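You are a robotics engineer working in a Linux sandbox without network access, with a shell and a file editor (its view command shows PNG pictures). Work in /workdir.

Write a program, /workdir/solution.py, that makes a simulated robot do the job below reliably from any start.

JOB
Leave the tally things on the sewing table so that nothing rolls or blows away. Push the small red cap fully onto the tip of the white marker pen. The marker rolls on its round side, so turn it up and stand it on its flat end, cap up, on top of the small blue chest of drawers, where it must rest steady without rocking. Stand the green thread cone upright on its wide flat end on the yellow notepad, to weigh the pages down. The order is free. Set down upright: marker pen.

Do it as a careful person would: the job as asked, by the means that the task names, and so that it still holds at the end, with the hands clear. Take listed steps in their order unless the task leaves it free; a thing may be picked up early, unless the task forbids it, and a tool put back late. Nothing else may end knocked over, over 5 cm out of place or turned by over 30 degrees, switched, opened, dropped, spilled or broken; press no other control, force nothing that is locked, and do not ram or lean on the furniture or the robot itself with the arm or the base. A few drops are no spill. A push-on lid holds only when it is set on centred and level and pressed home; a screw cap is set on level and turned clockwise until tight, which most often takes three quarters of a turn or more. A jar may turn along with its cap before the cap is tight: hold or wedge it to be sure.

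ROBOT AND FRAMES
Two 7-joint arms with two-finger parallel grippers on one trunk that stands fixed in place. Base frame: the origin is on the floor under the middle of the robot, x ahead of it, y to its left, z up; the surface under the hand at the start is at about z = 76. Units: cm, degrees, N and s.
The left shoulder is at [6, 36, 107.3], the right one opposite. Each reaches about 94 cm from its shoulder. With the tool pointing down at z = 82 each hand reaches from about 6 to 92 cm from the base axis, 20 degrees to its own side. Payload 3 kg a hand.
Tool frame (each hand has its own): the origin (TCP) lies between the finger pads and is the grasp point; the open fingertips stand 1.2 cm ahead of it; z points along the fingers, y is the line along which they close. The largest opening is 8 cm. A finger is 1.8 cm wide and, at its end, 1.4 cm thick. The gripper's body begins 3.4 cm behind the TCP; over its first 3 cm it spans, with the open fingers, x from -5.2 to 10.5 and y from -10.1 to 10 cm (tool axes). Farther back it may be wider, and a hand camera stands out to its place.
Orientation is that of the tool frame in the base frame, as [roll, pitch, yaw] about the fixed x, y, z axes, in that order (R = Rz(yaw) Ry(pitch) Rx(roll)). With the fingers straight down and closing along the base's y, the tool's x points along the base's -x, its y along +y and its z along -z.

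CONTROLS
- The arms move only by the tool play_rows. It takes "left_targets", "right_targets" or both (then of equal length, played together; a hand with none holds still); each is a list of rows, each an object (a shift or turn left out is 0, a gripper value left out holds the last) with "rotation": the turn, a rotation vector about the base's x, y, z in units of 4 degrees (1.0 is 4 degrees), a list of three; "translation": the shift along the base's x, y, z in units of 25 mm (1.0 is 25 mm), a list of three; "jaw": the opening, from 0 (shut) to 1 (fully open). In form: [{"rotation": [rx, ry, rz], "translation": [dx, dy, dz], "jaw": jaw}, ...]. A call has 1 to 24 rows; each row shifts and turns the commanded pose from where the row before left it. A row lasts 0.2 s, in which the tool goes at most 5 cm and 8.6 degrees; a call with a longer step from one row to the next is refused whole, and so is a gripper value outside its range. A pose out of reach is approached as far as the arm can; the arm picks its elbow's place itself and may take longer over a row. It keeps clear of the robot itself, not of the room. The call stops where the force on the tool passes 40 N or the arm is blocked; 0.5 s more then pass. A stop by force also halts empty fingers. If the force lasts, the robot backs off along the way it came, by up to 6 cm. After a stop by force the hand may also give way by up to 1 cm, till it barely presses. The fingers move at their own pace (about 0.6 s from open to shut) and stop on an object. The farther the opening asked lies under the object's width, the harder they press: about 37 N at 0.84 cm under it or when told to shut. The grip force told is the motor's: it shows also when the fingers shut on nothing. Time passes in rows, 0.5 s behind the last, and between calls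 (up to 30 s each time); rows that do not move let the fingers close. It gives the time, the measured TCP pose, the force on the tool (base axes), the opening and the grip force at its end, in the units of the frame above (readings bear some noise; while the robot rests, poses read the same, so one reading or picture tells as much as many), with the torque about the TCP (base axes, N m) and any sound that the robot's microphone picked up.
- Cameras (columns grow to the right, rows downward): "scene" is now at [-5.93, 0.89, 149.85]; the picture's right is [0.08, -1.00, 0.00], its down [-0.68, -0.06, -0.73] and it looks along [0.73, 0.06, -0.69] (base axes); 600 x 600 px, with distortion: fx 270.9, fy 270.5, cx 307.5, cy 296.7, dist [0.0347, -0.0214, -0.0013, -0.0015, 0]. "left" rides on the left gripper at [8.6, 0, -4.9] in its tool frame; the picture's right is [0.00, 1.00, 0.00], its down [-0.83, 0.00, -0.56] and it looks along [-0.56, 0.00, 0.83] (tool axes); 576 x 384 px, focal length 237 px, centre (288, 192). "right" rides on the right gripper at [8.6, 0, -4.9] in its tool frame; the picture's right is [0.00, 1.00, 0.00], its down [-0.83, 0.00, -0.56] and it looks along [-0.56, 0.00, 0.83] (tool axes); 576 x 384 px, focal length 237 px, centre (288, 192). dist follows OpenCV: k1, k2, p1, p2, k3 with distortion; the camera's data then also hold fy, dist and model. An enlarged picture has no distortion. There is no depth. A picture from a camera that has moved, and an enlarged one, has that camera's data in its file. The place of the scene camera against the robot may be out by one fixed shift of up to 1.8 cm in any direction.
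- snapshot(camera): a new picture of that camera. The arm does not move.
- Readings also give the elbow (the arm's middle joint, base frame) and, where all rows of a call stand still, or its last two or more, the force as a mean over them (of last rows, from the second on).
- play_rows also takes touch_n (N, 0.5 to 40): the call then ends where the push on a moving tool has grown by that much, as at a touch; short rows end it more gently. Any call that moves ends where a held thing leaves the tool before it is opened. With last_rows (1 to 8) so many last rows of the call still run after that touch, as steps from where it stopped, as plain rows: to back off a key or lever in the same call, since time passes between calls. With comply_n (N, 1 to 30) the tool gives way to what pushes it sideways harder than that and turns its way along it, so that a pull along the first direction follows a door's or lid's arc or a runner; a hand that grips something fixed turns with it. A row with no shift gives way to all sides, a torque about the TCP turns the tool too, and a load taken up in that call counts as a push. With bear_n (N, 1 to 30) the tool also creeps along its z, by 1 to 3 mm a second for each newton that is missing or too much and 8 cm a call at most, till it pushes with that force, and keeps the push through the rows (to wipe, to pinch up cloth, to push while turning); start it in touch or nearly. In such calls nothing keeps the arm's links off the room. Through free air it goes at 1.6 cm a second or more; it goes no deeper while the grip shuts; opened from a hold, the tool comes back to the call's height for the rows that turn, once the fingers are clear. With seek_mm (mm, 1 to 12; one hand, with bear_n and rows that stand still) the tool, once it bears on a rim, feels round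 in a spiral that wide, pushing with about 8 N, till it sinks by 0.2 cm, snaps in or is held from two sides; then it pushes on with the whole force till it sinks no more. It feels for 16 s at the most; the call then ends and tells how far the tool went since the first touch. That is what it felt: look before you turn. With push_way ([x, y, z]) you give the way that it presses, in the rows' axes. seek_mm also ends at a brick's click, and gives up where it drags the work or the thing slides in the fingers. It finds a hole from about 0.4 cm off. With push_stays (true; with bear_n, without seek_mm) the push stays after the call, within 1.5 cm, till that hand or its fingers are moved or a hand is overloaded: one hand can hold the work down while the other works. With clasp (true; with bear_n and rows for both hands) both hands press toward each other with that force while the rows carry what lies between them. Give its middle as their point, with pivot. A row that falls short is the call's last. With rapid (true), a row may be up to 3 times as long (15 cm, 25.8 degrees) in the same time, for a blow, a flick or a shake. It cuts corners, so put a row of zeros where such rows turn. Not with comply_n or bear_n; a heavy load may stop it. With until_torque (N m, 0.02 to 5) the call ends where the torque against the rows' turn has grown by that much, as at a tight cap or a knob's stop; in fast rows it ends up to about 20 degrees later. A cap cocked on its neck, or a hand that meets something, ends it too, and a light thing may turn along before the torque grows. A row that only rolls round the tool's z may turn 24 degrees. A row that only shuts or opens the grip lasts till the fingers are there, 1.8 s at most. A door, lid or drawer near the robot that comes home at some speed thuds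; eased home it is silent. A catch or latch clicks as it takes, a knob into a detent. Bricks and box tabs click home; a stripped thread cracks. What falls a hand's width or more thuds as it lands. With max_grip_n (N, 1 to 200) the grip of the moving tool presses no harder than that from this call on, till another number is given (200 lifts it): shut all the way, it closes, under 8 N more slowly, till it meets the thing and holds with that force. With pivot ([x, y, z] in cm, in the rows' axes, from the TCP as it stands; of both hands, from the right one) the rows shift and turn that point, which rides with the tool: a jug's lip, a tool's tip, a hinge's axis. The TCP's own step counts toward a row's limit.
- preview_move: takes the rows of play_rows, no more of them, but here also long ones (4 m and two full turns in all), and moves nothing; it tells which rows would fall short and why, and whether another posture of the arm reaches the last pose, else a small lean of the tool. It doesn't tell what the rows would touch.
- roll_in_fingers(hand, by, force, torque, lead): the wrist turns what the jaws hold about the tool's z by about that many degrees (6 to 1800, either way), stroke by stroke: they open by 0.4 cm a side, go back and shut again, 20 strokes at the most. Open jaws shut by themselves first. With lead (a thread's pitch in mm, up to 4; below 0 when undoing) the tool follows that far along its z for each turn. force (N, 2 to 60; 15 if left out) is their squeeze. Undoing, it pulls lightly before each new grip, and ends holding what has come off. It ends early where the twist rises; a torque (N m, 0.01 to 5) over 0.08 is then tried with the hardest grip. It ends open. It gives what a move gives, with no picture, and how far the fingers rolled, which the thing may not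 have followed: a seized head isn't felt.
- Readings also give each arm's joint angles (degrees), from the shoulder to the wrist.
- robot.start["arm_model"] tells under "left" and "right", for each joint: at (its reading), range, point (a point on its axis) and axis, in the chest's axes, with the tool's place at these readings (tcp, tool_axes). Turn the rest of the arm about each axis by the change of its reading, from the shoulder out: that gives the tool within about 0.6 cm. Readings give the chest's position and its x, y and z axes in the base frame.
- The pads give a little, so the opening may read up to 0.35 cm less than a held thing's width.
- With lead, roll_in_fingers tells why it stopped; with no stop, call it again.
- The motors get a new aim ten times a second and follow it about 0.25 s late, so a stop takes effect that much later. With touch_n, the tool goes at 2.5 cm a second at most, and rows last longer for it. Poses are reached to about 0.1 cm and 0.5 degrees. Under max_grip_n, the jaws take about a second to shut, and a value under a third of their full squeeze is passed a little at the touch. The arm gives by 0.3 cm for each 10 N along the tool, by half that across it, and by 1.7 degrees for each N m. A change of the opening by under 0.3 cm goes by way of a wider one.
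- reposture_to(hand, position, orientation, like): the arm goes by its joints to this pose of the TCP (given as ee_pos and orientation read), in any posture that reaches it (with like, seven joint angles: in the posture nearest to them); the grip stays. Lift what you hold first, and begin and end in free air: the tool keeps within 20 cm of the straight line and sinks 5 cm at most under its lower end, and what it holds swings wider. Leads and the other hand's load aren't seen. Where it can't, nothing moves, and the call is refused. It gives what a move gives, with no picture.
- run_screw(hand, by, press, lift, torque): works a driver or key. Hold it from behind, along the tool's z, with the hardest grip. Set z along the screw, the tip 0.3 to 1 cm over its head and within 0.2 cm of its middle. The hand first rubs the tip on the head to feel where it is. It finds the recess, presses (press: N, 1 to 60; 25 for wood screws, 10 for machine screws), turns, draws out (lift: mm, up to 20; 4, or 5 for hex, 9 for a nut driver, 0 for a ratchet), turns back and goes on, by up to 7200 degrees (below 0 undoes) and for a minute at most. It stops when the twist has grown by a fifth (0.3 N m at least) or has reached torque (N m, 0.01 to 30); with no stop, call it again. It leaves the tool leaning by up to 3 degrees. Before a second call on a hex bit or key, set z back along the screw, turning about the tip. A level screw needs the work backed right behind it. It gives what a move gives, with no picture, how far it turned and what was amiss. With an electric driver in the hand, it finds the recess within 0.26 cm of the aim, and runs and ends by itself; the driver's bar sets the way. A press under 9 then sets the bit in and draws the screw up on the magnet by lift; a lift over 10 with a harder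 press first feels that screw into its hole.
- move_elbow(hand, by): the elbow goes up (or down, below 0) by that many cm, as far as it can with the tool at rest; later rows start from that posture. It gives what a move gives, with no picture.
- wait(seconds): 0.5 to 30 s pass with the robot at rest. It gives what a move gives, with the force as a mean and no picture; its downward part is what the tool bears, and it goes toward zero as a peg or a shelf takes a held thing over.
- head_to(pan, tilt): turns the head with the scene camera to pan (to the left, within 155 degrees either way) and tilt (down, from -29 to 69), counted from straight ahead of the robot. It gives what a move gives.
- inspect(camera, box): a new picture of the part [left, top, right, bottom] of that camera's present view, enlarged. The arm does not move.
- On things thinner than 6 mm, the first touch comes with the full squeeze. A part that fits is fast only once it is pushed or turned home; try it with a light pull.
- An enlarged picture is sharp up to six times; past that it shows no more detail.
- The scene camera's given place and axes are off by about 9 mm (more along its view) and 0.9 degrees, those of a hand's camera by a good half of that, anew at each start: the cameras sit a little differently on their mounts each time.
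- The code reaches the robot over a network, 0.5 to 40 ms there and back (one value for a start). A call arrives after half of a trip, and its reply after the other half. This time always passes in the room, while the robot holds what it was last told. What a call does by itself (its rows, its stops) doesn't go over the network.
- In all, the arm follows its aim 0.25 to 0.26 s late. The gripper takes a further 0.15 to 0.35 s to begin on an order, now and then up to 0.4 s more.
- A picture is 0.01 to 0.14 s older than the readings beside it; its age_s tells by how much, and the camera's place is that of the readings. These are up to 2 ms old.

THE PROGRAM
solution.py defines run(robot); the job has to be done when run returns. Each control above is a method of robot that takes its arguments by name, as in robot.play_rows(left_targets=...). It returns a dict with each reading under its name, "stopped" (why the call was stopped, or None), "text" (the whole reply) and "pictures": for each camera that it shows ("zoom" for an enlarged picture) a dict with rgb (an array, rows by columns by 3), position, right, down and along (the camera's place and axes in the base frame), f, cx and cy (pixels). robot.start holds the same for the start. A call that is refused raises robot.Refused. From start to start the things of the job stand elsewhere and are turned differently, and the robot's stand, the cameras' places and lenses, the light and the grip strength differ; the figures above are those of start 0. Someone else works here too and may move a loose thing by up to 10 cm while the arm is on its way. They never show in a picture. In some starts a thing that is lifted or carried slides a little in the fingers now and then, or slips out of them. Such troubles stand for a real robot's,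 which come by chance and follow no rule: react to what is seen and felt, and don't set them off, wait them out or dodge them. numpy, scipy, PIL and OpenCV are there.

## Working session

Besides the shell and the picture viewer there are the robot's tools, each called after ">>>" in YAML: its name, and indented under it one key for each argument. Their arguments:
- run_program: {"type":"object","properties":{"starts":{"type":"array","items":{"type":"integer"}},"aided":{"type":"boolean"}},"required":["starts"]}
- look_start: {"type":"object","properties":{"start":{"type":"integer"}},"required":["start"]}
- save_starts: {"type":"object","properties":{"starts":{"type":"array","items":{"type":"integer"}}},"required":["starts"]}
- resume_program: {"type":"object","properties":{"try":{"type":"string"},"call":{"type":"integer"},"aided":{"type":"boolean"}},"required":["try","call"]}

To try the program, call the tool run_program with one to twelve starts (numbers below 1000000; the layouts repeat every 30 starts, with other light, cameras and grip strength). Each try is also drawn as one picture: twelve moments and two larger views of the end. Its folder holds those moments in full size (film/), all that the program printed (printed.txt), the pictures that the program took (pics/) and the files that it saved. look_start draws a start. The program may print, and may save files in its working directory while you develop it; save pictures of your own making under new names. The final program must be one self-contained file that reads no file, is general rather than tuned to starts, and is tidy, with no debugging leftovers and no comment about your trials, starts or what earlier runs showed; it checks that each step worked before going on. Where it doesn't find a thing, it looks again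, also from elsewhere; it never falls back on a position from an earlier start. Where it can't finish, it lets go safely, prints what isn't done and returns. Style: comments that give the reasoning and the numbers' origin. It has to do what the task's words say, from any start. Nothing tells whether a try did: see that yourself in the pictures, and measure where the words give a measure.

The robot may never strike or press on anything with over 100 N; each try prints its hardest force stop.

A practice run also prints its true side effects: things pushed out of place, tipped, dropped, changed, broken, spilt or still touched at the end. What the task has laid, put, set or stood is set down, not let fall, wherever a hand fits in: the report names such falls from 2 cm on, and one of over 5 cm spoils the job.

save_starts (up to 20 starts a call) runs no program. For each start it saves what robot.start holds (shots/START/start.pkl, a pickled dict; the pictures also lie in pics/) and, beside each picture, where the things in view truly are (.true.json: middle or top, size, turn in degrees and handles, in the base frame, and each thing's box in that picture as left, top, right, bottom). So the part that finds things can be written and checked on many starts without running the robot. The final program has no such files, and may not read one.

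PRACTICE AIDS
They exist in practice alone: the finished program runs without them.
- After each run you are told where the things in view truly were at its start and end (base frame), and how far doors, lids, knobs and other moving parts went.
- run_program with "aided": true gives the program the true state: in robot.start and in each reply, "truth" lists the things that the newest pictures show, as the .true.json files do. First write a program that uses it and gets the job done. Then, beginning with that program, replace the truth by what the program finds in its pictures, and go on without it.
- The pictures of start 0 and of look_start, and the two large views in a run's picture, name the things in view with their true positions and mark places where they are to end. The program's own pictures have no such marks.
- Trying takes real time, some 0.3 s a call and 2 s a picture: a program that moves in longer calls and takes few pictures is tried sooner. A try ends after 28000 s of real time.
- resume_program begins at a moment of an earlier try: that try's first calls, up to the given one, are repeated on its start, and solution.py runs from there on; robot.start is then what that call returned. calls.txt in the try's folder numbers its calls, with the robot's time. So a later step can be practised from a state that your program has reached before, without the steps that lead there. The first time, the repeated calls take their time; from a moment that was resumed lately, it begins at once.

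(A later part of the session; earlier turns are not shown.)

>>> run_program:
  starts: [1,2,3,4,5,14]
  aided: true

```text
start 1: the program ran to its end; ended at 134 s after 82 calls; force stops 0; side effects: none; picture: runs/016_start1/film.png
truly, at the start (base frame, cm): marker pen middle [61.9, 30.9, 76.9], turned 124.0 degrees; small parts chest middle [78.5, 12.6, 82.1], turned 126.0 degrees; green thread cone middle [55.0, -27.3, 82.0], turned -87.0 degrees; tally pad middle [81.7, -22.1, 76.4], turned -177.0 degrees; marker cap middle [58.0, 19.8, 78.3], turned 180.0 degrees; handwheel middle [88.3, 19.5, 96.2], turned to 0.0 degrees (shut 0.0, open 360.0); upper parts drawer middle [78.1, 13.2, 83.7], slid to 0.0 (shut 0.0, open 11.0); red thread cone middle [73.5, -4.0, 89.0], turned 180.0 degrees; lower parts drawer middle [78.1, 13.2, 77.9], slid to 0.0 (shut 0.0, open 11.0); bobbin winder latch middle [93.3, 16.9, 102.0], turned to -35.0 degrees (shut -35.0, open 10.0); stitch length dial middle [96.5, 25.6, 92.8], turned to -15.0 degrees (shut -105.0, open 105.0); reverse lever middle [96.3, 26.0, 86.8], turned to -0.0 degrees (shut 0.0, open 25.0)
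truly, at the end (base frame, cm): marker pen middle [78.9, 13.0, 94.3], turned -71.0 degrees; small parts chest middle [78.5, 12.6, 82.1], turned 126.0 degrees; green thread cone middle [81.7, -21.0, 82.8], turned -147.0 degrees; tally pad middle [81.7, -22.1, 76.4], turned -177.0 degrees; marker cap middle [79.0, 12.9, 99.3], turned -127.0 degrees; handwheel middle [88.3, 19.5, 96.2], turned to 0.0 degrees (shut 0.0, open 360.0); upper parts drawer middle [78.1, 13.2, 83.7], slid to 0.0 (shut 0.0, open 11.0); speed dial middle [93.9, 23.5, 103.7], turned to 0.0 degrees (shut -90.0, open 90.0); bobbin winder latch middle [93.3, 16.9, 102.0], turned to -35.0 degrees (shut -35.0, open 10.0); red thread cone middle [73.5, -4.0, 89.0], turned 180.0 degrees; lower parts drawer middle [78.1, 13.2, 77.9], slid to 0.0 (shut 0.0, open 11.0); stitch length dial middle [96.5, 25.6, 92.8], turned to -15.0 degrees (shut -105.0, open 105.0); bobbin winder spindle middle [96.5, 17.4, 101.4], turned to 0.0 degrees (shut 0.0, open 360.0); reverse lever middle [96.3, 26.0, 86.8], turned to -0.0 degrees (shut 0.0, open 25.0)
truly, parts that move: handwheel turns from 0 (shut) to 360 (open) degrees: 0 at the start, 0 to 0 on the way, 0 at the end; upper parts drawer slides from 0 (shut) to 110 (open) mm: 0 at the start, 0 to 0 on the way, 0 at the end; lower parts drawer slides from 0 (shut) to 110 (open) mm: 0 at the start, 0 to 0 on the way, 0 at the end; bobbin winder latch turns from -35 (shut) to 10 (open) degrees: -35 at the start, -35 to -35 on the way, -35 at the end; stitch length dial turns from -105 (shut) to 105 (open) degrees: -15 at the start, -15 to -15 on the way, -15 at the end; reverse lever turns from 0 (shut) to 25 (open) degrees: -0 at the start, -0 to -0 on the way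, -0 at the end; power switch turns from -40 (shut) to 40 (open) degrees: 40 at the start, 40 to 40 on the way, 40 at the end; speed dial turns from -90 (shut) to 90 (open) degrees: 0 at the start, 0 to 0 on the way, 0 at the end
ft chest err [0.3  0.34 0.  ] | notep err [0.03 1.09 0.  ] | green err [ 0.41 -0.11  0.  ] | marke err [ 0.01 -0.04  0.  ]
#58 check_hold 0.1s cap along 3.12 off [ 0.13  0.   -0.02] ang -10.6 0.2 clipy -0.50 open 1.69 err [-0.27  0.38  0.3 ] tilt 1.3/3 at [66.5, 30.7, 91.9]
#58 focus 0.2s marker pen True err [-0.01  0.03  0.  ] tilt 0.0/0 at [66.3, 31.4, 82.1]
      #60 STOP stopped in row 7 (left hand): the force on the tool changed by as much as was asked; the commanded pose now lies on the row's line, as far along as the tool got []
#61 slip_on 0.0s False pen [66.3, 31.4, 82.1] 0 cap [66.5, 31.0, 92.3]
#62 travel 0.0s left #0 [ 66.35  31.32  93.37 -60.     0.23 -10.59] q [-21  19  25 120   2  37 -59] t=99.7
#63 look 0.0s left chest err [0.3  0.34 0.  ] | notep err [0.03 1.09 0.  ] | green err [ 0.41 -0.11  0.  ] | marke err [-0.01  0.03  0.  ]
#64 check_hold 0.2s cap along 3.18 off [-0.01  0.02  0.  ] ang -12.4 0.3 clipy 0.30 open 1.69 err [-0.05  0.38  0.21] tilt 1.8/2 at [66.5, 31.0, 92.3]
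#64 focus 0.2s marker pen True err [-0.02  0.05  0.  ] tilt 0.0/0 at [66.3, 31.4, 82.1]
      #66 STOP stopped in row 13 (left hand): the force on the tool changed by as much as was asked; the commanded pose now lies on the row's line, as far along as the tool got []
#69 slip_on 0.0s True pen [66.4, 31.5, 82.1] 3 cap [66.5, 31.0, 88.7]
      #70 STOP None ['heard: snap']
#70 press_home 0.0s 
#72 check_hold 0.1s capped marker along 11.97 off [-0.37  0.01  0.1 ] ang -14.5 0.3 clipy 0.30 open 1.65 err [-0.07  0.09 -0.  ] tilt 2.3/1 at [66.5, 31.3, 83.3]
  #73 travel 0.1s left #0 [ 78.43  13.03 102.67 -15.     0.32 -14.48] q [  6  34  16  82 -13  52  10] t=122.3
  #74 check_hold 0.2s capped marker along 12.00 off [-0.39  0.    0.1 ] ang -14.0 0.3 clipy 0.33 open 1.65 err [-0.07 -0.   -0.04] tilt 0.5/2 at [79.0, 12.8, 96.9]
  #75 look 0.4s left chest err [0.3  0.34 0.  ] | notep err [0.03 1.09 0.  ] | green err [ 0.41 -0.11  0.  ]
      #77 STOP stopped in row 10 (left hand): the force on the tool changed by as much as was asked; the commanded pose now lies on the row's line, as far along as the tool got []
  #80 look 0.4s left chest err [ 0.07 -0.02  0.  ] | notep err [0.03 1.09 0.  ] | green err [ 0.16 -0.06  0.  ] | cappe err [-0.21  0.03 -0.01]
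  #81 focus 0.8s capped marker True err [-0.06  0.03  0.  ] tilt 0.0/0 at [78.9, 13.0, 94.3]
#81 set_down 2.0s 
#82 travel 0.1s left #0 [ 60.27  32.96 105.87   0.1    0.1   -0.3 ] q [ -7   0  11 121   0  59   3] t=134.0
Done.

start 2: the program ran to its end; ended at 130 s after 71 calls; force stops 0; side effects: none; picture: runs/016_start2/film.png
truly, at the start (base frame, cm): marker pen middle [66.9, 25.9, 76.9], turned 124.0 degrees; small parts chest middle [83.1, 5.2, 82.1], turned -179.0 degrees; green thread cone middle [62.7, -40.8, 82.0], turned -163.0 degrees; tally pad middle [94.3, -33.2, 76.4], turned -175.0 degrees; marker cap middle [63.0, 14.8, 78.3], turned 180.0 degrees; red thread cone middle [78.5, -9.0, 89.0], turned 180.0 degrees; upper parts drawer middle [82.4, 5.2, 83.7], slid to 0.0 (shut 0.0, open 11.0)
truly, at the end (base frame, cm): marker pen middle [83.4, 5.0, 94.3], turned -85.0 degrees; small parts chest middle [83.1, 5.2, 82.1], turned -179.0 degrees; green thread cone middle [93.9, -32.1, 82.8], turned 122.0 degrees; tally pad middle [94.3, -33.2, 76.4], turned -175.0 degrees; marker cap middle [83.6, 4.9, 99.3], turned -121.0 degrees; red thread cone middle [78.5, -9.0, 89.0], turned 180.0 degrees
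truly, parts that move: upper parts drawer slides from 0 (shut) to 110 (open) mm: 0 at the start, 0 to 0 on the way, 0 at the end; lower parts drawer slides from 0 (shut) to 110 (open) mm: 0 at the start, 0 to 0 on the way, 0 at the end; handwheel turns from 0 (shut) to 360 (open) degrees: 0 at the start, 0 to 0 on the way, 0 at the end; reverse lever turns from 0 (shut) to 25 (open) degrees: -0 at the start, -0 to -0 on the way, -0 at the end; stitch length dial turns from -105 (shut) to 105 (open) degrees: -15 at the start, -15 to -15 on the way, -15 at the end; bobbin winder latch turns from -35 (shut) to 10 (open) degrees: -35 at the start, -35 to -35 on the way, -35 at the end; needle lamp switch turns from -40 (shut) to 40 (open) degrees: -40 at the start, -40 to -40 on the way, -40 at the end; speed dial turns from -90 (shut) to 90 (open) degrees: 0 at the start, 0 to 0 on the way, 0 at the end
9] t=78.5
  #43 look 0.1s left chest err [-0.21 -0.24  0.  ] | notep err [-0.04  1.11  0.  ] | cap err [0.14 0.21 0.05] | green err [0.1  0.04 0.  ] | marke err [-0.03 -0.07  0.  ]
  #44 focus 1.0s cap True err [ 0.05 -0.04  0.05] tilt 0.0/0 at [63.0, 14.8, 78.3]
  #44 plan 3.3s left cap [(-90, -25), (-75, -12), (-75, -25), (-60, -12), (-60, -25), (-90, -12)]
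  #47 focus 0.7s cap True err [0.04 0.13 0.05] tilt 0.0/0 at [63.0, 14.8, 78.3]
  #50 check_hold 0.2s cap along 3.80 off [ 0.41 -0.02 -0.18] ang -24.2 -0.3 clipy -0.17 open 1.73 err [-0.04  0.29  0.07] tilt 0.9/2 at [62.8, 14.9, 80.4]
#50 take 8.1s 
#51 travel 0.1s left #0 [ 73.71  25.78  94.05 -59.88   0.27 -24.4 ] q [-32  34  41 108  -2  32 -57] t=93.8
#52 look 0.2s left chest err [ 0.49 -0.3   0.  ] | notep err [-0.04  1.11  0.  ] | green err [0.1  0.04 0.  ] | marke err [-0.03 -0.07  0.  ]
#53 check_hold 0.2s cap along 3.87 off [ 0.32 -0.03 -0.13] ang -22.5 -0.6 clipy -0.24 open 1.7 err [-0.1   0.07  0.02] tilt 2.1/3 at [73.7, 25.8, 92.5]
#53 focus 0.3s marker pen True err [-0.02  0.01  0.  ] tilt 0.0/0 at [73.9, 26.4, 82.1]
      #55 STOP stopped in row 14 (left hand): the force on the tool changed by as much as was asked; the commanded pose now lies on the row's line, as far along as the tool got []
#58 slip_on 0.0s True pen [73.9, 26.4, 82.1] 1 cap [74.1, 26.1, 88.7]
      #59 STOP None ['heard: snap']
#59 press_home 0.0s 
#61 check_hold 0.2s capped marker along 12.66 off [ 0.19 -0.02 -0.08] ang -23.3 -0.2 clipy 0.51 open 1.7 err [ 0.09 -0.03  0.01] tilt 1.2/3 at [73.7, 26.4, 83.4]
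  #62 travel 0.1s left #0 [ 83.78   4.81 103.36 -30.    -0.25 -23.32] q [  8  48  22  61 -16  50  -2] t=118.1
  #63 check_hold 0.2s capped marker along 12.67 off [ 0.17 -0.02 -0.08] ang -23.7 -0.2 clipy 0.48 open 1.7 err [0.04 0.04 0.01] tilt 0.3/2 at [83.6, 5.0, 97.0]
  #64 look 0.5s left chest err [0.09 0.07 0.  ] | notep err [-0.04  1.11  0.  ] | green err [ 0.91 -0.76  0.  ]
      #66 STOP stopped in row 9 (left hand): the force on the tool changed by as much as was asked; the commanded pose now lies on the row's line, as far along as the tool got []
  #69 look 0.5s left chest err [-0.07 -0.07  0.  ] | notep err [-0.04  1.11  0.  ] | green err [ 0.91 -0.76  0.  ] | cappe err [ 0.3  -0.1   0.04]
  #70 focus 0.8s capped marker True err [0.01 0.04 0.  ] tilt 0.0/0 at [83.4, 5.0, 94.3]
#70 set_down 2.2s 
#71 travel 0.1s left #0 [ 50.79  18.26 114.28   0.     0.     0.  ] q [  0 -15  20 124   5  70  18] t=129.9
Done.

start 3: the program ran to its end; ended at 69 s after 44 calls; force stops 0; side effects: marker is still touched; picture: runs/016_start3/film.png
truly, at the start (base frame, cm): marker pen middle [61.9, 35.9, 76.9], turned 124.0 degrees; small parts chest middle [79.4, 24.6, 82.1], turned 80.0 degrees; green thread cone middle [59.2, -25.9, 82.0], turned 170.0 degrees; tally pad middle [78.5, -18.4, 76.4], turned 13.0 degrees; marker cap middle [58.0, 24.8, 78.3], turned 180.0 degrees; red thread cone middle [73.5, 1.0, 89.0], turned 180.0 degrees; upper parts drawer middle [79.5, 25.3, 83.7], slid to 0.0 (shut 0.0, open 11.0); handwheel middle [88.3, 24.5, 96.2], turned to 0.0 degrees (shut 0.0, open 360.0)
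truly, at the end (base frame, cm): marker pen middle [59.4, 37.7, 84.6], turned -125.0 degrees; small parts chest middle [79.4, 24.6, 82.1], turned 80.0 degrees; green thread cone middle [78.8, -19.7, 82.8], turned 110.0 degrees; tally pad middle [78.5, -18.4, 76.4], turned 13.0 degrees; marker cap middle [58.0, 24.8, 78.3], turned 180.0 degrees; handwheel middle [88.3, 24.5, 96.2], turned to 0.0 degrees (shut 0.0, open 360.0); red thread cone middle [73.5, 1.0, 89.0], turned 180.0 degrees; reverse lever middle [96.3, 31.0, 86.8], turned to -0.0 degrees (shut 0.0, open 25.0); speed dial middle [93.9, 28.5, 103.7], turned to 0.0 degrees (shut -90.0, open 90.0); bobbin winder latch middle [93.3, 21.9, 102.0], turned to -35.0 degrees (shut -35.0, open 10.0); bobbin winder spindle middle [96.5, 22.4, 101.4], turned to 0.0 degrees (shut 0.0, open 360.0)
truly, parts that move: upper parts drawer slides from 0 (shut) to 110 (open) mm: 0 at the start, 0 to 0 on the way, 0 at the end; handwheel turns from 0 (shut) to 360 (open) degrees: 0 at the start, 0 to 0 on the way, 0 at the end; bobbin winder latch turns from -35 (shut) to 10 (open) degrees: -35 at the start, -35 to -35 on the way, -35 at the end; speed dial turns from -90 (shut) to 90 (open) degrees: 0 at the start, 0 to 0 on the way, 0 at the end; stitch length dial turns from -105 (shut) to 105 (open) degrees: -15 at the start, -15 to -15 on the way, -15 at the end; reverse lever turns from 0 (shut) to 25 (open) degrees: -0 at the start, -0 to -0 on the way, -0 at the end; needle lamp switch turns from -40 (shut) to 40 (open) degrees: -40 at the start, -40 to -40 on the way, -40 at the end; bobbin winder spindle turns from 0 (shut) to 360 (open) degrees: 0 at the start, 0 to 0 on the way, 0 at the end
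ck_hold 0.1s marker pen along 7.02 off [ 0.23 -0.01  0.82] ang 74.0 -0.4 clipy 0.08 open 1.62 err [ 0.01 -0.04  0.56] tilt 86.0/79 at [61.8, 35.8, 78.6]
#40 take 4.8s 
  #41 travel 0.2s left #0 [59.42 39.07 85.52 90.   -0.38 74.04] q [-40  40  19 110  53  80  33] t=68.2
Trying again: the marker pen does not show in the fingers as it should.
    #43 travel 0.0s left #0 [59.42 39.07 85.52 90.   -0.38 74.04] q [-40  40  19 110  53  80  33] t=69.2
Traceback (most recent call last):
  File "solution.py", line 1274, in run
    if step():
       ~~~~^^
  File "solution.py", line 1248, in marker_step
    self.transfer(PEN, lambda: self.free_spots(PEN, near))
    ~~~~~~~~~~~~~^^^^^^^^^^^^^^^^^^^^^^^^^^^^^^^^^^^^^^^^^
  File "solution.py", line 1226, in transfer
    self.set_down(self.take(shape, lambda: [(spots(), 0)]), spots)
    ~~~~~~~~~~~~~^^^^^^^^^^^^^^^^^^^^^^^^^^^^^^^^^^^^^^^^^^^^^^^^^
  File "solution.py", line 1314, in g
    try: r = f(self, *a, **k)
             ~^^^^^^^^^^^^^^^
  File "solution.py", line 1114, in set_down
    self.check_hold(arm)
    ~~~~~~~~~~~~~~~^^^^^
  File "solution.py", line 1314, in g
    try: r = f(self, *a, **k)
             ~^^^^^^^^^^^^^^^
  File "solution.py", line 946, in check_hold
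    raise Trouble(f"the {shape.name} does not show in the fingers as it should")
<run_path>.Trouble: the marker pen does not show in the fingers as it should

During handling of the above exception, another exception occurred:

Traceback (most recent call last):
  File "solution.py", line 1332, in run
    try: _run(robot)
         ~~~~^^^^^^^
  File "solution.py", line 1287, in run
    undone = Job(robot).run()
  File "solution.py", line 1278, in run
    self.recover()
    ~~~~~~~~~~~~^^
  File "solution.py", line 1314, in g
    try: r = f(self, *a, **k)
             ~^^^^^^^^^^^^^^^
  File "solution.py", line 1260, in recover
    self.set_down(arm, lambda: self.free_spots(shape, arm.aim[:3]))
    ~~~~~~~~~~~~~^^^^^^^^^^^^^^^^^^^^^^^^^^^^^^^^^^^^^^^^^^^^^^^^^^
  File "solution.py", line 1314, in g
    try: r = f(self, *a, **k)
             ~^^^^^^^^^^^^^^^
  File "solution.py", line 1114, in set_down
    self.check_hold(arm)
    ~~~~~~~~~~~~~~~^^^^^
  File "solution.py", line 1314, in g
    try: r = f(self, *a, **k)
             ~^^^^^^^^^^^^^^^
  File "solution.py", line 946, in check_hold
    raise Trouble(f"the {shape.name} does not show in the fingers as it should")
<run_path>.Trouble: the marker pen does not show in the fingers as it should

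start 4: the program ran to its end; ended at 158 s after 98 calls; force stops 0; side effects: none; picture: runs/016_start4/film.png
truly, at the start (base frame, cm): marker pen middle [61.8, 30.9, 76.9], turned 124.0 degrees; small parts chest middle [81.9, 20.8, 82.1], turned -95.0 degrees; green thread cone middle [56.0, -16.7, 82.0], turned 17.0 degrees; tally pad middle [75.3, -28.9, 76.4], turned 5.0 degrees; marker cap middle [58.0, 19.8, 78.3], turned -180.0 degrees; red thread cone middle [73.5, -4.0, 89.0], turned -180.0 degrees; handwheel middle [88.3, 19.5, 96.2], turned to 0.0 degrees (shut 0.0, open 360.0); upper parts drawer middle [81.8, 20.1, 83.7], slid to 0.0 (shut 0.0, open 11.0); lower parts drawer middle [81.8, 20.1, 77.9], slid to 0.0 (shut 0.0, open 11.0); bobbin winder latch middle [93.3, 16.9, 102.0], turned to -35.0 degrees (shut -35.0, open 10.0); stitch length dial middle [96.5, 25.7, 92.8], turned to -15.0 degrees (shut -105.0, open 105.0); reverse lever middle [96.2, 26.1, 86.8], turned to -0.0 degrees (shut 0.0, open 25.0)
truly, at the end (base frame, cm): marker pen middle [81.8, 20.8, 94.3], turned 119.0 degrees; small parts chest middle [81.9, 20.8, 82.1], turned -95.0 degrees; green thread cone middle [75.3, -30.0, 82.8], turned -30.0 degrees; tally pad middle [75.3, -28.9, 76.4], turned 6.0 degrees; marker cap middle [81.6, 20.8, 99.3], turned 109.0 degrees; red thread cone middle [73.5, -4.0, 89.0], turned -180.0 degrees; handwheel middle [88.3, 19.5, 96.2], turned to 0.0 degrees (shut 0.0, open 360.0); upper parts drawer middle [81.8, 20.1, 83.7], slid to 0.0 (shut 0.0, open 11.0); bobbin winder latch middle [93.3, 16.9, 102.0], turned to -35.0 degrees (shut -35.0, open 10.0); lower parts drawer middle [81.8, 20.1, 77.9],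 slid to 0.0 (shut 0.0, open 11.0); stitch length dial middle [96.5, 25.7, 92.8], turned to -15.0 degrees (shut -105.0, open 105.0)
truly, parts that move: handwheel turns from 0 (shut) to 360 (open) degrees: 0 at the start, 0 to 0 on the way, 0 at the end; upper parts drawer slides from 0 (shut) to 110 (open) mm: 0 at the start, 0 to 0 on the way, 0 at the end; lower parts drawer slides from 0 (shut) to 110 (open) mm: 0 at the start, 0 to 0 on the way, 0 at the end; bobbin winder latch turns from -35 (shut) to 10 (open) degrees: -35 at the start, -35 to -35 on the way, -35 at the end; stitch length dial turns from -105 (shut) to 105 (open) degrees: -15 at the start, -15 to -15 on the way, -15 at the end; reverse lever turns from 0 (shut) to 25 (open) degrees: -0 at the start, -0 to -0 on the way, -0 at the end; power switch turns from -40 (shut) to 40 (open) degrees: 40 at the start, 40 to 40 on the way, 40 at the end
.2s left chest err [-0.01  0.15  0.  ] | cap err [0.05 0.09 0.05] | notep err [ 0.07 -0.97  0.  ] | green err [-0.03 -0.02  0.  ] | marke err [-0.12 -0.08  0.  ]
  #70 focus 0.7s cap True err [-0.05  0.11  0.05] tilt 0.0/0 at [58.0, 19.8, 78.3]
  #70 plan 2.9s left cap [(-105, 30), (-120, 30), (-90, 30), (-120, 45), (-120, 15), (-120, -12)]
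  #73 focus 0.7s cap True err [-0.02  0.09  0.05] tilt 0.0/0 at [58.0, 19.8, 78.3]
  #76 check_hold 0.1s cap along 3.48 off [ 0.07 -0.03  0.04] ang 29.3 0.1 clipy 0.28 open 1.67 err [0.01 0.1  0.01] tilt 0.8/0 at [57.8, 19.8, 80.8]
#76 take 10.9s 
#77 travel 0.1s left #0 [ 58.24  33.37  93.73 -60.     0.14  29.32] q [ -8  17  20 117 -29  70 -33] t=117.6
#78 look 0.1s left chest err [-0.01  0.15  0.  ] | notep err [ 0.07 -0.97  0.  ] | green err [-0.03 -0.02  0.  ] | marke err [-0.12 -0.08  0.  ]
#79 check_hold 0.1s cap along 3.51 off [ 0.05 -0.03  0.03] ang 29.1 0.1 clipy 0.28 open 1.67 err [-0.02  0.01 -0.03] tilt 0.2/1 at [58.1, 33.2, 92.7]
#79 focus 0.2s marker pen True err [-0.02  0.04  0.  ] tilt 0.0/0 at [58.3, 33.5, 82.1]
      #81 STOP stopped in row 13 (left hand): the force on the tool changed by as much as was asked; the commanded pose now lies on the row's line, as far along as the tool got []
#84 slip_on 0.0s True pen [58.4, 33.4, 82.1] 1 cap [58.5, 33.3, 88.7]
      #85 STOP None ['heard: snap']
#85 press_home 0.0s 
#87 check_hold 0.2s capped marker along 12.25 off [ 0.05 -0.04  0.03] ang 28.7 -0.2 clipy 0.32 open 1.64 err [-0.04  0.02  0.07] tilt 0.3/0 at [58.3, 33.5, 83.5]
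  #88 travel 0.1s left #0 [  81.83   20.92  102.95 -180.     -0.16   28.7 ] q [ -18   36   37   89  -43   37 -142] t=142.9
  #89 check_hold 0.2s capped marker along 12.31 off [ 0.   -0.03  0.  ] ang 28.3 -0.1 clipy 0.31 open 1.64 err [0.11 0.02 0.01] tilt 0.6/0 at [81.9, 20.9, 96.7]
  #90 look 0.2s left chest err [-0.01  0.15  0.  ] | notep err [ 0.07 -0.97  0.  ] | green err [-0.03 -0.02  0.  ]
      #92 STOP stopped in row 10 (left hand): the force on the tool changed by as much as was asked; the commanded pose now lies on the row's line, as far along as the tool got []
  #95 look 0.2s left chest err [-0.01  0.15  0.  ] | notep err [ 0.07 -0.97  0.  ] | green err [-0.03 -0.02  0.  ] | cappe err [ 0.14  0.06 -0.05]
  #96 focus 0.6s capped marker True err [0.05 0.08 0.  ] tilt 0.0/0 at [81.8, 20.8, 94.3]
#96 set_down 1.6s 
#98 travel 0.2s left #0 [ 56.27  28.17 108.17  -0.     0.     0.  ] q [-15  -8  22 125   4  62   6] t=157.7
Done.

start 5: the program ran to its end; ended at 50 s after 32 calls; force stops 0; side effects: tally pad was pushed out of place; cone green is still touched; picture: runs/016_start5/film.png
truly, at the start (base frame, cm): marker pen middle [61.8, 25.9, 76.9], turned 124.0 degrees; small parts chest middle [70.5, 8.1, 82.1], turned -1.0 degrees; green thread cone middle [60.0, -22.6, 82.0], turned -90.0 degrees; tally pad middle [85.7, -32.7, 76.4], turned 71.0 degrees; marker cap middle [58.0, 14.8, 78.3], turned -180.0 degrees; red thread cone middle [73.5, -9.0, 89.0], turned -180.0 degrees; handwheel middle [88.3, 14.5, 96.2], turned to 0.0 degrees (shut 0.0, open 360.0); bobbin winder latch middle [93.3, 11.9, 102.0], turned to -35.0 degrees (shut -35.0, open 10.0); stitch length dial middle [96.5, 20.7, 92.8], turned to -15.0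 degrees (shut -105.0, open 105.0); reverse lever middle [96.2, 21.1, 86.8], turned to -0.0 degrees (shut 0.0, open 25.0)
truly, at the end (base frame, cm): marker pen middle [61.8, 25.9, 76.9], turned 124.0 degrees; small parts chest middle [70.5, 8.1, 82.1], turned -1.0 degrees; green thread cone middle [66.9, -30.3, 82.2], turned -115.0 degrees; tally pad middle [102.9, -41.7, 76.4], turned 73.0 degrees; red thread cone middle [73.5, -9.0, 89.0], turned -180.0 degrees; handwheel middle [88.3, 14.5, 96.2], turned to 0.0 degrees (shut 0.0, open 360.0); marker cap middle [58.0, 14.8, 78.3], turned -180.0 degrees; reverse lever middle [96.2, 21.1, 86.8], turned to -0.0 degrees (shut 0.0, open 25.0); hand brush middle [110.0, -12.0, 79.9], turned -176.0 degrees
truly, parts that move: handwheel turns from 0 (shut) to 360 (open) degrees: 0 at the start, 0 to 0 on the way, 0 at the end; bobbin winder latch turns from -35 (shut) to 10 (open) degrees: -35 at the start, -35 to -35 on the way, -35 at the end; stitch length dial turns from -105 (shut) to 105 (open) degrees: -15 at the start, -15 to -15 on the way, -15 at the end; reverse lever turns from 0 (shut) to 25 (open) degrees: -0 at the start, -0 to -0 on the way, -0 at the end; lower parts drawer slides from 0 (shut) to 110 (open) mm: 0 at the start, 0 to 0 on the way, 0 at the end
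16  0.  ]
  #24 focus 0.1s green cone True err [0.04 0.03 0.  ] tilt 0.0/0 at [86.4, -33.0, 82.0]
  #24 plan 1.2s right green cone [(-120, 60), (-135, 60), (-150, 60), (-120, 75), (-135, 75), (-150, 75)]
  #27 focus 0.2s green cone True err [0.1  0.13 0.  ] tilt 0.0/0 at [86.4, -33.0, 82.0]
Trying again: the green cone does not show in the fingers as it should.
    #31 travel 0.1s right #0 [ 67.02 -30.09  87.78 -90.     0.    60.1 ] q [-11  35   2 105  63  72  42] t=50.4
Traceback (most recent call last):
  File "solution.py", line 1274, in run
    if step():
       ~~~~^^
  File "solution.py", line 1232, in cone_step
    self.transfer(CONE, lambda: self.spots_on(PAD))
    ~~~~~~~~~~~~~^^^^^^^^^^^^^^^^^^^^^^^^^^^^^^^^^^
  File "solution.py", line 1226, in transfer
    self.set_down(self.take(shape, lambda: [(spots(), 0)]), spots)
                  ~~~~~~~~~^^^^^^^^^^^^^^^^^^^^^^^^^^^^^^^
  File "solution.py", line 1314, in g
    try: r = f(self, *a, **k)
             ~^^^^^^^^^^^^^^^
  File "solution.py", line 1098, in take
    self.check_hold(arm)
    ~~~~~~~~~~~~~~~^^^^^
  File "solution.py", line 1314, in g
    try: r = f(self, *a, **k)
             ~^^^^^^^^^^^^^^^
  File "solution.py", line 946, in check_hold
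    raise Trouble(f"the {shape.name} does not show in the fingers as it should")
<run_path>.Trouble: the green cone does not show in the fingers as it should

During handling of the above exception, another exception occurred:

Traceback (most recent call last):
  File "solution.py", line 1332, in run
    try: _run(robot)
         ~~~~^^^^^^^
  File "solution.py", line 1287, in run
    undone = Job(robot).run()
  File "solution.py", line 1278, in run
    self.recover()
    ~~~~~~~~~~~~^^
  File "solution.py", line 1314, in g
    try: r = f(self, *a, **k)
             ~^^^^^^^^^^^^^^^
  File "solution.py", line 1260, in recover
    self.set_down(arm, lambda: self.free_spots(shape, arm.aim[:3]))
    ~~~~~~~~~~~~~^^^^^^^^^^^^^^^^^^^^^^^^^^^^^^^^^^^^^^^^^^^^^^^^^^
  File "solution.py", line 1314, in g
    try: r = f(self, *a, **k)
             ~^^^^^^^^^^^^^^^
  File "solution.py", line 1114, in set_down
    self.check_hold(arm)
    ~~~~~~~~~~~~~~~^^^^^
  File "solution.py", line 1314, in g
    try: r = f(self, *a, **k)
             ~^^^^^^^^^^^^^^^
  File "solution.py", line 946, in check_hold
    raise Trouble(f"the {shape.name} does not show in the fingers as it should")
<run_path>.Trouble: the green cone does not show in the fingers as it should

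start 14: the program ran to its end; ended at 44 s after 27 calls; force stops 0; side effects: none; picture: runs/016_start14/film.png
truly, at the start (base frame, cm): marker pen middle [18.3, 69.1, 76.9], turned 169.0 degrees; small parts chest middle [38.7, 61.9, 82.1], turned -128.0 degrees; green thread cone middle [58.3, 23.3, 82.0], turned -122.0 degrees; tally pad middle [76.5, 42.9, 76.4], turned -21.0 degrees; marker cap middle [23.5, 58.6, 78.3], turned -135.0 degrees; handwheel middle [45.1, 79.7, 96.2], turned to 0.0 degrees (shut 0.0, open 360.0); upper parts drawer middle [38.2, 61.3, 83.7], slid to 0.0 (shut 0.0, open 11.0); stitch length dial middle [46.6, 89.9, 92.8], turned to -15.0 degrees (shut -105.0, open 105.0); power switch middle [23.8, 87.2, 68.2], turned to 40.0 degrees (shut -40.0, open 40.0)
truly, at the end (base frame, cm): marker pen middle [18.3, 69.1, 76.9], turned 169.0 degrees; small parts chest middle [38.7, 61.9, 82.1], turned -128.0 degrees; green thread cone middle [76.4, 42.0, 82.8], turned -47.0 degrees; tally pad middle [76.5, 42.9, 76.4], turned -21.0 degrees; red thread cone middle [51.3, 52.7, 89.0], turned -135.0 degrees; hand brush middle [79.2, 76.3, 79.9], turned -131.0 degrees; upper parts drawer middle [38.2, 61.3, 83.7], slid to 0.0 (shut 0.0, open 11.0); bobbin winder latch middle [50.5, 81.4, 102.0], turned to -35.0 degrees (shut -35.0, open 10.0); handwheel middle [45.1, 79.7, 96.2], turned to 0.0 degrees (shut 0.0, open 360.0)
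truly, parts that move: handwheel turns from 0 (shut) to 360 (open) degrees: 0 at the start, 0 to 0 on the way, 0 at the end; upper parts drawer slides from 0 (shut) to 110 (open) mm: 0 at the start, 0 to 0 on the way, 0 at the end; stitch length dial turns from -105 (shut) to 105 (open) degrees: -15 at the start, -15 to -15 on the way, -15 at the end; power switch turns from -40 (shut) to 40 (open) degrees: 40 at the start, 40 to 40 on the way, 40 at the end; lower parts drawer slides from 0 (shut) to 110 (open) mm: 0 at the start, 0 to 0 on the way, 0 at the end; reverse lever turns from 0 (shut) to 25 (open) degrees: -0 at the start, -0 to -0 on the way, -0 at the end; bobbin winder latch turns from -35 (shut) to 10 (open) degrees: -35 at the start, -35 to -35 on the way, -35 at the end
  0.05] | marke err [0.15 0.15 0.  ]L | notep err [-0.21 -1.    0.  ]
#9 peer 1.0s 
  #9 plan 1.8s left green cone [(75, 45), (90, 45), (60, 45), (45, 45), (30, 45), (15, 45)]
  #10 travel 0.1s left #0 [59.59 28.16 90.15 75.    0.   45.  ] q [-121  -60  102  114   86  108   27] t=23.6
  #11 look 0.3s left chest err [4.89 1.5  0.  ] | green err [-0.01 -0.01  0.  ] | cap err [-0.18  0.15  0.05] | marke err [0.15 0.15 0.  ]L | notep err [-0.21 -1.    0.  ]
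  #12 focus 0.2s green cone True err [ 0.05 -0.02  0.  ] tilt 0.0/0 at [58.3, 23.3, 82.0]
  #12 plan 1.9s left green cone [(75, 45), (90, 45), (60, 45), (45, 45), (30, 45), (-75, 0)]
  #15 focus 0.2s green cone True err [ 0.03 -0.1   0.  ] tilt 0.0/0 at [58.3, 23.3, 82.0]
  #18 check_hold 0.0s green cone along 9.06 off [0.05 0.02 0.05] ang 44.5 -0.3 clipy -1.00 open 5.03 err [-0.05 -0.14  0.05] tilt 0.8/1 at [58.5, 23.4, 84.5]
#18 take 4.5s 
  #19 travel 0.1s left #0 [ 76.23  41.95  88.36 150.    -0.34  44.53] q [-130  -67  108  108  121   67   79] t=36.5
  #20 check_hold 0.1s green cone along 8.98 off [0.08 0.06 0.08] ang 45.0 -0.2 clipy -1.00 open 5.0 err [ 0.08 -0.07  0.13] tilt 0.7/0 at [76.2, 42.0, 85.3]
  #21 look 0.1s left chest err [4.89 1.5  0.  ] | cap err [-0.18  0.15  0.05] | marke err [0.15 0.15 0.  ]L | notep err [-0.42 -1.15  0.  ]
      #23 STOP stopped in row 7 (left hand): the force on the tool changed by as much as was asked; the commanded pose now lies on the row's line, as far along as the tool got []
  #26 look 0.3s left chest err [4.89 1.5  0.  ] | cap err [-0.18  0.15  0.05] | marke err [0.15 0.15 0.  ]L | notep err [-0.42 -1.15  0.  ] | green err [-0.07 -0.08  0.  ]
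  #27 focus 0.2s green cone True err [-0.02 -0.08  0.  ] tilt 0.0/0 at [76.4, 42.0, 82.8]
#27 set_down 1.0s 
Traceback (most recent call last):
  File "solution.py", line 1332, in run
    try: _run(robot)
         ~~~~^^^^^^^
  File "solution.py", line 1287, in run
    undone = Job(robot).run()
  File "solution.py", line 1282, in run
    self.park(arm)
    ~~~~~~~~~^^^^^
  File "solution.py", line 1265, in park
    arm.travel([shifted(arm.home, UP * rise) for rise in (3, 8, 14)], 8.0)
    ~~~~~~~~~~^^^^^^^^^^^^^^^^^^^^^^^^^^^^^^^^^^^^^^^^^^^^^^^^^^^^^^^^^^^^
  File "solution.py", line 1314, in g
    try: r = f(self, *a, **k)
             ~^^^^^^^^^^^^^^^
  File "solution.py", line 764, in travel
    raise Trouble(f"there is no free way for the {self.name} hand")
<run_path>.Trouble: there is no free way for the left hand
```

```bash
cd /workdir && cat > lg.sh <<'EOF'
#!/bin/bash
# lg.sh RUN START : condensed log
f=$(ls -d runs/$(printf %03d $1)_start$2)
( [ -f $f/dev.txt ] && cat $f/dev.txt || cat $f/printed.txt ) | grep -v '^  File\|^    [a-z~^]\|^ *[~^]' | sed 's/the force on the tool changed by as much as was asked; the commanded pose now lies on the row.s line, as far along as the tool got/TOUCH/; s/ err//g; s/  */ /g; s/ 0\. \]/]/g' | cut -c1-${3:-200}
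EOF
chmod +x lg.sh; ./lg.sh 16 5; echo; ./lg.sh 16 3 | tail -32
```

```text
#5 look 3.8s left chest [ 0.02 -0.05] | cap [-0.13 -0.07 0.05] | marke [-0.05 -0.1]L
#5 look 0.3s right chest [ 0.02 -0.05] | cap [-0.13 -0.07 0.05] | marke [-0.05 -0.1]L | green [0.13 0.11] | notep [ 1.14 -0.37]
 #5 plan 1.3s right green cone [(-75, 60), (-60, 45), (-60, 60), (-75, 45), (-90, 60), (-90, 45)]
 #6 travel 0.1s right #0 [ 61.7 -28.35 88.7 -75. 0. 60. ] q [-10 33 3 107 53 79 38] t=13.4
 #7 look 0.4s right chest [ 0.02 -0.05] | cap [-0.13 -0.07 0.05] | marke [-0.05 -0.1]L | green [-0.01 0.05] | notep [ 1.14 -0.37]
 #8 focus 0.2s green cone True [-0.02 0.07] tilt 0.0/0 at [60.0, -22.6, 82.0]
 #8 plan 1.5s right green cone [(-75, 60), (-90, 60), (-75, 45), (-60, 60), (-60, 45), (-90, 45)]
 #11 focus 0.2s green cone True [-0.09 0.11] tilt 0.0/0 at [60.0, -22.6, 82.0]
 #14 check_hold 0.1s green cone along 8.95 off [-0.03 0.07 -0.06] ang 59.7 -0.0 clipy 0.90 open 5.08 [0.02 0.11 0.15] tilt 0.4/0 at [60.1, -22.6, 84.5]
#14 take 3.8s 
 #15 travel 0.1s right #0 [ 86.85 -32.98 88.25 -135. -0.01 59.72] q [-6 51 5 80 86 37 62] t=25.7
Trying again: the green cone is not in the fingers.
 #17 look 0.2s right chest [ 0.02 -0.05] | cap [-0.13 -0.07 0.05] | marke [-0.05 -0.1]L
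#17 recover 0.3s 
 #18 travel 0.0s left #0 [ 64.46 16.81 103. 0.5 0. 15. ] q [13 22 5 92 3 80 17] t=29.0
 #19 look 0.2s left chest [ 0.02 -0.05] | cap [-0.13 -0.07 0.05] | marke [-0.05 -0.1]L
#19 peer 0.3s 
 #20 travel 0.1s right #0 [ 64.96 -28.7 103. -24.5 0. 15. ] q [ 8 18 -4 99 9 77 26] t=33.9
 #21 look 0.3s right chest [ 0.02 -0.05] | cap [-0.13 -0.07 0.05] | marke [-0.05 -0.1]L | green [0.53 0.09] | notep [ 1.34 -0.16]
#21 peer 0.5s 
 #21 plan 1.0s right green cone [(-120, 60), (-135, 60), (-150, 60), (-120, 75), (-135, 75), (-150, 75)]
 #22 travel 0.1s right #0 [ 83.9 -38.16 88.7 -120. 0. 60. ] q [-11 51 1 78 76 57 60] t=39.0
 #23 look 0.4s right chest [ 0.02 -0.05] | cap [-0.13 -0.07 0.05] | marke [-0.05 -0.1]L | green [0.05 0.06] | notep [ 1.34 -0.16]
 #24 focus 0.1s green cone True [0.04 0.03] tilt 0.0/0 at [86.4, -33.0, 82.0]
 #24 plan 1.2s right green cone [(-120, 60), (-135, 60), (-150, 60), (-120, 75), (-135, 75), (-150, 75)]
 #27 focus 0.2s green cone True [0.1 0.13] tilt 0.0/0 at [86.4, -33.0, 82.0]
Trying again: the green cone does not show in the fingers as it should.
 #31 travel 0.1s right #0 [ 67.02 -30.09 87.78 -90. 0. 60.1 ] q [-11 35 2 105 63 72 42] t=50.4
Traceback (most recent call last):
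<run_path>.Trouble: the green cone does not show in the fingers as it should

During handling of the above exception, another exception occurred:

Traceback (most recent call last):
<run_path>.Trouble: the green cone does not show in the fingers as it should

 #14 focus 0.2s green cone True [-0.04 -0.07] tilt 0.0/0 at [59.2, -25.9, 82.0]
 #14 plan 2.0s right green cone [(-30, 45), (-45, 45), (-60, 60), (-45, 60), (-60, 45), (-15, 45)]
 #17 focus 0.2s green cone True [-0.1 0.06] tilt 0.0/0 at [59.2, -25.9, 82.0]
 #20 check_hold 0.1s green cone along 9.08 off [0.03 0.07 0.03] ang 45.2 0.5 clipy 0.61 open 4.91 [-0.12 0.12 0.07] tilt 0.3/0 at [59.2, -25.9, 84.5]
#20 take 7.7s 
 #21 travel 0.1s right #0 [ 78.77 -19.72 88.38 -90. 0.47 45.19] q [ 3 48 2 79 52 62 64] t=35.8
 #22 check_hold 0.1s green cone along 9.05 off [0. 0.04] ang 45.2 0.4 clipy 0.60 open 4.91 [0.03 0.12 0.14] tilt 0.1/1 at [78.6, -19.7, 85.1]
 #23 look 0.2s right chest [ 0.06 -0.16] | notep [ 0.13 -1.03] | cap [-0.13 -0.14 0.05] | marke [-0.21 -0.2]L
 #25 STOP stopped in row 8 (right hand): TOUCH []
 #28 look 0.3s right chest [ 0.06 -0.16] | notep [ 0.13 -1.03] | cap [-0.13 -0.14 0.05] | marke [-0.21 -0.2]L | green [-0.03 -0.01]
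 #29 focus 0.2s green cone True [-0.03 -0.] tilt 0.0/0 at [78.8, -19.7, 82.8]
#29 set_down 1.2s 
#30 travel 0.1s left #0 [ 47.03 27.79 110.12 0. 0.] q [ 5 -24 6 139 3 65 9] t=45.2
#31 travel 0.2s right #0 [ 59.61 -18.24 115.54 -0.1 0.] q [ 16 1 2 105 0 74 18] t=49.1
 #31 plan 2.1s left marker pen [(34, -12), (34, -18), (34, -18), (34, -12), (34, -5), (22, -12)]
 #32 travel 0.1s left #0 [ 59.75 34.37 84.4 34.25 0. -12. ] q [ 1 19 0 136 -23 17 57] t=54.2
 #33 look 0.2s left chest [ 0.06 -0.16] | notep [ 0.13 -1.03] | cap [-0.13 -0.14 0.05] | marke [-0.21 -0.2]L | green [-0.03 -0.]
 #34 focus 0.2s marker pen True [-0.05 -0.12] tilt 90.0/90 at [61.9, 35.9, 76.9]
 #34 plan 2.0s left marker pen [(34, -12), (34, -18), (34, -18), (22, -12), (34, -12), (34, -5)]
 #37 focus 0.2s marker pen True [-0.13 -0.18] tilt 90.0/90 at [61.9, 35.9, 76.9]
 #40 check_hold 0.1s marker pen along 7.02 off [ 0.23 -0.01 0.82] ang 74.0 -0.4 clipy 0.08 open 1.62 [ 0.01 -0.04 0.56] tilt 86.0/79 at [61.8, 35.8, 78.6]
#40 take 4.8s 
 #41 travel 0.2s left #0 [59.42 39.07 85.52 90. -0.38 74.04] q [-40 40 19 110 53 80 33] t=68.2
Trying again: the marker pen does not show in the fingers as it should.
 #43 travel 0.0s left #0 [59.42 39.07 85.52 90. -0.38 74.04] q [-40 40 19 110 53 80 33] t=69.2
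Traceback (most recent call last):
<run_path>.Trouble: the marker pen does not show in the fingers as it should

During handling of the above exception, another exception occurred:

Traceback (most recent call last):
<run_path>.Trouble: the marker pen does not show in the fingers as it should
```

```bash
cd /workdir && ./lg.sh 16 4 | head -70; ./lg.sh 16 14 | head -12
```

```text
#5 look 4.4s left chest [-0.01 0.15] | cap [-0.09 0.02 0.05] | marke [-0.13 0.02]L
#6 look 1.2s right chest [-0.01 0.15] | cap [ 0.3 1.6 -1.23]L | marke [-0.13 0.02]L | green [0.03 0.06] | notep [ 0.07 -0.97]
 #6 plan 2.0s right green cone [(-75, 45), (-75, 60), (-60, 45), (-60, 60), (45, 0), (60, 0)]
 #7 travel 0.1s right #0 [ 57.31 -21.42 90.15 -75. 0. 45. ] q [ 1 19 3 123 51 61 44] t=14.6
 #8 look 0.3s right chest [-0.01 0.15] | cap [ 0.3 1.6 -1.23]L | marke [-0.13 0.02]L | green [-0.06 0.05] | notep [ 0.07 -0.97]
 #9 focus 0.2s green cone True [-0.07 0.13] tilt 0.0/0 at [57.1, -25.2, 82.0]
 #9 plan 1.6s right green cone [(-75, 45), (-60, 45), (-90, 45), (-75, 60), (-45, 45), (-90, 60)]
 #10 travel 0.0s right #0 [ 58.24 -29.83 90.46 -75.07 0.07 45. ] q [ -4 20 -2 120 46 68 40] t=18.0
 #11 look 0.3s right chest [-0.01 0.15] | cap [ 0.3 1.6 -1.23]L | marke [-0.13 0.02]L | green [-0.07 0.13] | notep [ 0.07 -0.97]
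 #12 focus 0.2s green cone False n/a
 #13 travel 0.1s left #0 [ 64.1 22.25 103. 0. 0. 15. ] q [ 8 19 6 97 2 79 13] t=19.9
 #16 look 1.9s left chest [-0.01 0.15] | cap [-0.04 0.12 0.05] | marke [-0.13 0.02]L | notep [ 0.07 -0.97]
 #16 peer 2.0s 
 #17 travel 0.1s right #0 [ 64.52 -23.23 102.8 -25.23 0.1 15. ] q [ 8 18 2 99 8 76 32] t=24.9
 #18 look 0.2s right chest [-0.01 0.15] | cap [-0.04 0.12 0.05] | marke [-0.13 0.02]L | notep [ 0.07 -0.97] | green [0. 0.09]
 #18 peer 0.3s 
 #18 plan 1.4s right green cone [(-45, 45), (-30, 45), (-60, 45), (-15, 45), (-60, 60), (-45, 60)]
 #19 travel 0.1s right #0 [ 60.6 -28.61 90.15 -45. 0. 45. ] q [-3 32 1 99 28 85 31] t=28.7
 #20 look 0.2s right chest [-0.01 0.15] | cap [-0.04 0.12 0.05] | marke [-0.13 0.02]L | notep [ 0.07 -0.97] | green [-0.07 0.03]
 #21 focus 0.1s green cone True [-0.1 -0.] tilt 0.0/0 at [57.1, -25.2, 82.0]
 #21 plan 1.4s right green cone [(-45, 45), (-60, 45), (-30, 45), (-60, 60), (-75, 45), (-45, 60)]
 #24 focus 0.2s green cone True [-0.17 0.11] tilt 0.0/0 at [57.1, -25.2, 82.0]
 #27 check_hold 0.0s green cone along 9.22 off [0.02 0.01 0.02] ang 45.3 -0.2 clipy 0.66 open 5.02 [-0.16 0.17 0.09] tilt 0.2/0 at [56.9, -25.4, 84.4]
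#27 take 10.3s 
 #28 travel 0.1s right #0 [ 75.37 -29.9 88.52 -90. -0.2 45.27] q [-5 43 0 87 50 66 57] t=40.8
 #29 check_hold 0.1s green cone along 9.20 off [-0.01 -0.02 -0.01] ang 45.2 -0.5 clipy 0.67 open 5.02 [0.01 0.25 0.08] tilt 0.3/0 at [75.2, -30.1, 85.3]
 #30 look 0.2s right chest [-0.01 0.15] | cap [-0.04 0.12 0.05] | marke [-0.13 0.02]L | notep [ 0.07 -0.97]
 #32 STOP stopped in row 8 (right hand): TOUCH []
 #35 look 0.4s right chest [-0.01 0.15] | cap [-0.04 0.12 0.05] | marke [-0.13 0.02]L | notep [ 0.07 -0.97] | green [-0.02 -0.02]
 #36 focus 0.2s green cone True [-0.03 -0.02] tilt 0.0/0 at [75.3, -30.0, 82.8]
#36 set_down 1.2s 
#37 travel 0.1s left #0 [ 56.27 28.17 108.17 0. 0.] q [ 5 -7 4 125 0 62 9] t=49.7
#38 travel 0.2s right #0 [ 53.34 -20.76 107.14 0. 0.] q [ 10 -8 7 128 1 60 17] t=54.8
 #38 plan 3.0s left marker pen [(35, -12), (35, -18), (35, -18), (35, -12), (35, -5), (47, -12)]
 #39 travel 0.1s left #0 [ 59.74 29.58 84.4 34.79 0. -12. ] q [ 10 19 -4 134 -21 19 61] t=60.8
 #40 look 0.2s left chest [-0.01 0.15] | cap [-0.04 0.12 0.05] | marke [-0.13 0.02]L | notep [ 0.07 -0.97] | green [-0.03 -0.02]
 #41 focus 0.2s marker pen True [-0.03 -0.04] tilt 90.0/90 at [61.8, 30.9, 76.9]
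 #41 plan 2.8s left marker pen [(35, -12), (35, -18), (35, -18), (35, -12), (35, -5), (23, -12)]
 #44 focus 0.2s marker pen True [-0.07 -0.09] tilt 90.0/90 at [61.8, 30.9, 76.9]
 #47 check_hold 0.1s marker pen along 6.93 off [ 0.15 -0.04 0.67] ang 76.9 -0.6 clipy 0.10 open 1.61 [-0.14 -0.13 -0.07] tilt 88.7/90 at [61.9, 31.0, 79.5]
#47 take 6.6s 
 #48 travel 0.2s left #0 [58.21 33.93 85.43 90. -0.55 76.87] q [-34 38 16 116 61 80 29] t=75.7
 #49 check_hold 0.1s marker pen along 6.94 off [ 0.16 -0.04 0.67] ang 76.9 -0.6 clipy 0.14 open 1.61 [ 0.1 -0.05 0.2 ] tilt 0.1/1 at [58.3, 33.4, 84.5]
 #50 look 0.1s left chest [-0.01 0.15] | cap [-0.04 0.12 0.05] | notep [ 0.07 -0.97] | green [-0.03 -0.02]
 #52 STOP stopped in row 7 (left hand): TOUCH []
 #60 look 3.9s left chest [-0.01 0.15] | cap [-0.04 0.12 0.05] | notep [ 0.07 -0.97] | green [-0.03 -0.02] | marke [ 0.06 -0.23 0.19]
 #61 focus 0.2s marker pen False n/a
Trying again: the marker pen does not stand where it was set down.
#61 recover 0.0s 
 #62 travel 0.1s left #0 [ 64.1 22.25 103. 0. 0. 15. ] q [-6 20 21 97 -4 79 16] t=90.5
 #64 look 0.5s left chest [-0.01 0.15] | cap [-0.04 0.12 0.05] | notep [ 0.07 -0.97] | green [-0.03 -0.02] | marke [-0.12 -0.08]
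#64 peer 0.6s 
 #64 plan 2.8s left cap [(-120, 30), (-105, 30), (-135, 30), (30, -12), (-150, 30), (-90, 30)]
 #65 travel 0.1s left #0 [ 56.14 16.73 85.36 -120. 0. 30. ] q [ 0 23 28 126 -59 49 -48] t=98.6
 #66 look 0.2s left chest [-0.01 0.15] | cap [-0.04 0.12 0.05] | notep [ 0.07 -0.97] | green [-0.03 -0.02] | marke [-0.12 -0.08]
 #67 focus 0.7s cap True [0.05 0.09 0.05] tilt 0.0/0 at [58.0, 19.8, 78.3]
 #67 plan 2.4s left cap [(-105, 30), (-90, 30), (-45, 0), (-60, -12), (-45, 15), (-60, 0)]
 #68 travel 0.0s left #0 [ 57.11 16.68 85.36 -105. 0. 30. ] q [ 2 26 27 120 -51 57 -41] t=103.2
 #69 look 0.2s left chest [-0.01 0.15] | cap [0.05 0.09 0.05] | notep [ 0.07 -0.97] | green [-0.03 -0.02] | marke [-0.12 -0.08]
 #70 focus 0.7s cap True [-0.05 0.11 0.05] tilt 0.0/0 at [58.0, 19.8, 78.3]
 #70 plan 2.9s left cap [(-105, 30), (-120, 30), (-90, 30), (-120, 45), (-120, 15), (-120, -12)]
 #73 focus 0.7s cap True [-0.02 0.09 0.05] tilt 0.0/0 at [58.0, 19.8, 78.3]
 #76 check_hold 0.1s cap along 3.48 off [ 0.07 -0.03 0.04] ang 29.3 0.1 clipy 0.28 open 1.67 [0.01 0.1 0.01] tilt 0.8/0 at [57.8, 19.8, 80.8]
#76 take 10.9s 
#77 travel 0.1s left #0 [ 58.24 33.37 93.73 -60. 0.14 29.32] q [ -8 17 20 117 -29 70 -33] t=117.6
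#78 look 0.1s left chest [-0.01 0.15] | notep [ 0.07 -0.97] | green [-0.03 -0.02] | marke [-0.12 -0.08]
#79 check_hold 0.1s cap along 3.51 off [ 0.05 -0.03 0.03] ang 29.1 0.1 clipy 0.28 open 1.67 [-0.02 0.01 -0.03] tilt 0.2/1 at [58.1, 33.2, 92.7]
#79 focus 0.2s marker pen True [-0.02 0.04] tilt 0.0/0 at [58.3, 33.5, 82.1]
 #81 STOP stopped in row 13 (left hand): TOUCH []
#84 slip_on 0.0s True pen [58.4, 33.4, 82.1] 1 cap [58.5, 33.3, 88.7]
#4 look 3.8s left chest [ 0.28 -0.14] | green [ 0.82 -0.48] | cap [-0.18 0.15 0.05] | marke [0.15 0.15]L
#4 look 0.0s right chest [ 0.28 -0.14] | green [ 0.82 -0.48] | cap [-0.18 0.15 0.05] | marke [0.15 0.15]L
 #5 travel 0.1s left #0 [ 26.36 66.33 102.98 44.9 -0. 15. ] q [-76 -22 20 144 4 71 -15] t=9.1
 #6 look 0.3s left chest [ 0.28 -0.14] | green [ 0.82 -0.48] | cap [-0.18 0.15 0.05] | marke [0.15 0.15]L
#6 peer 0.4s 
 #8 travel 0.5s left #0 [ 52.83 27.93 103.2 44.9 -0.1 0.2 ] q [-84 -74 72 130 66 94 8] t=19.1
 #9 look 0.4s left chest [4.89 1.5] | green [0.01 0.08] | cap [-0.18 0.15 0.05] | marke [0.15 0.15]L | notep [-0.21 -1.]
#9 peer 1.0s 
 #9 plan 1.8s left green cone [(75, 45), (90, 45), (60, 45), (45, 45), (30, 45), (15, 45)]
 #10 travel 0.1s left #0 [59.59 28.16 90.15 75. 0. 45. ] q [-121 -60 102 114 86 108 27] t=23.6
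 #11 look 0.3s left chest [4.89 1.5] | green [-0.01 -0.01] | cap [-0.18 0.15 0.05] | marke [0.15 0.15]L | notep [-0.21 -1.]
 #12 focus 0.2s green cone True [ 0.05 -0.02] tilt 0.0/0 at [58.3, 23.3, 82.0]
```

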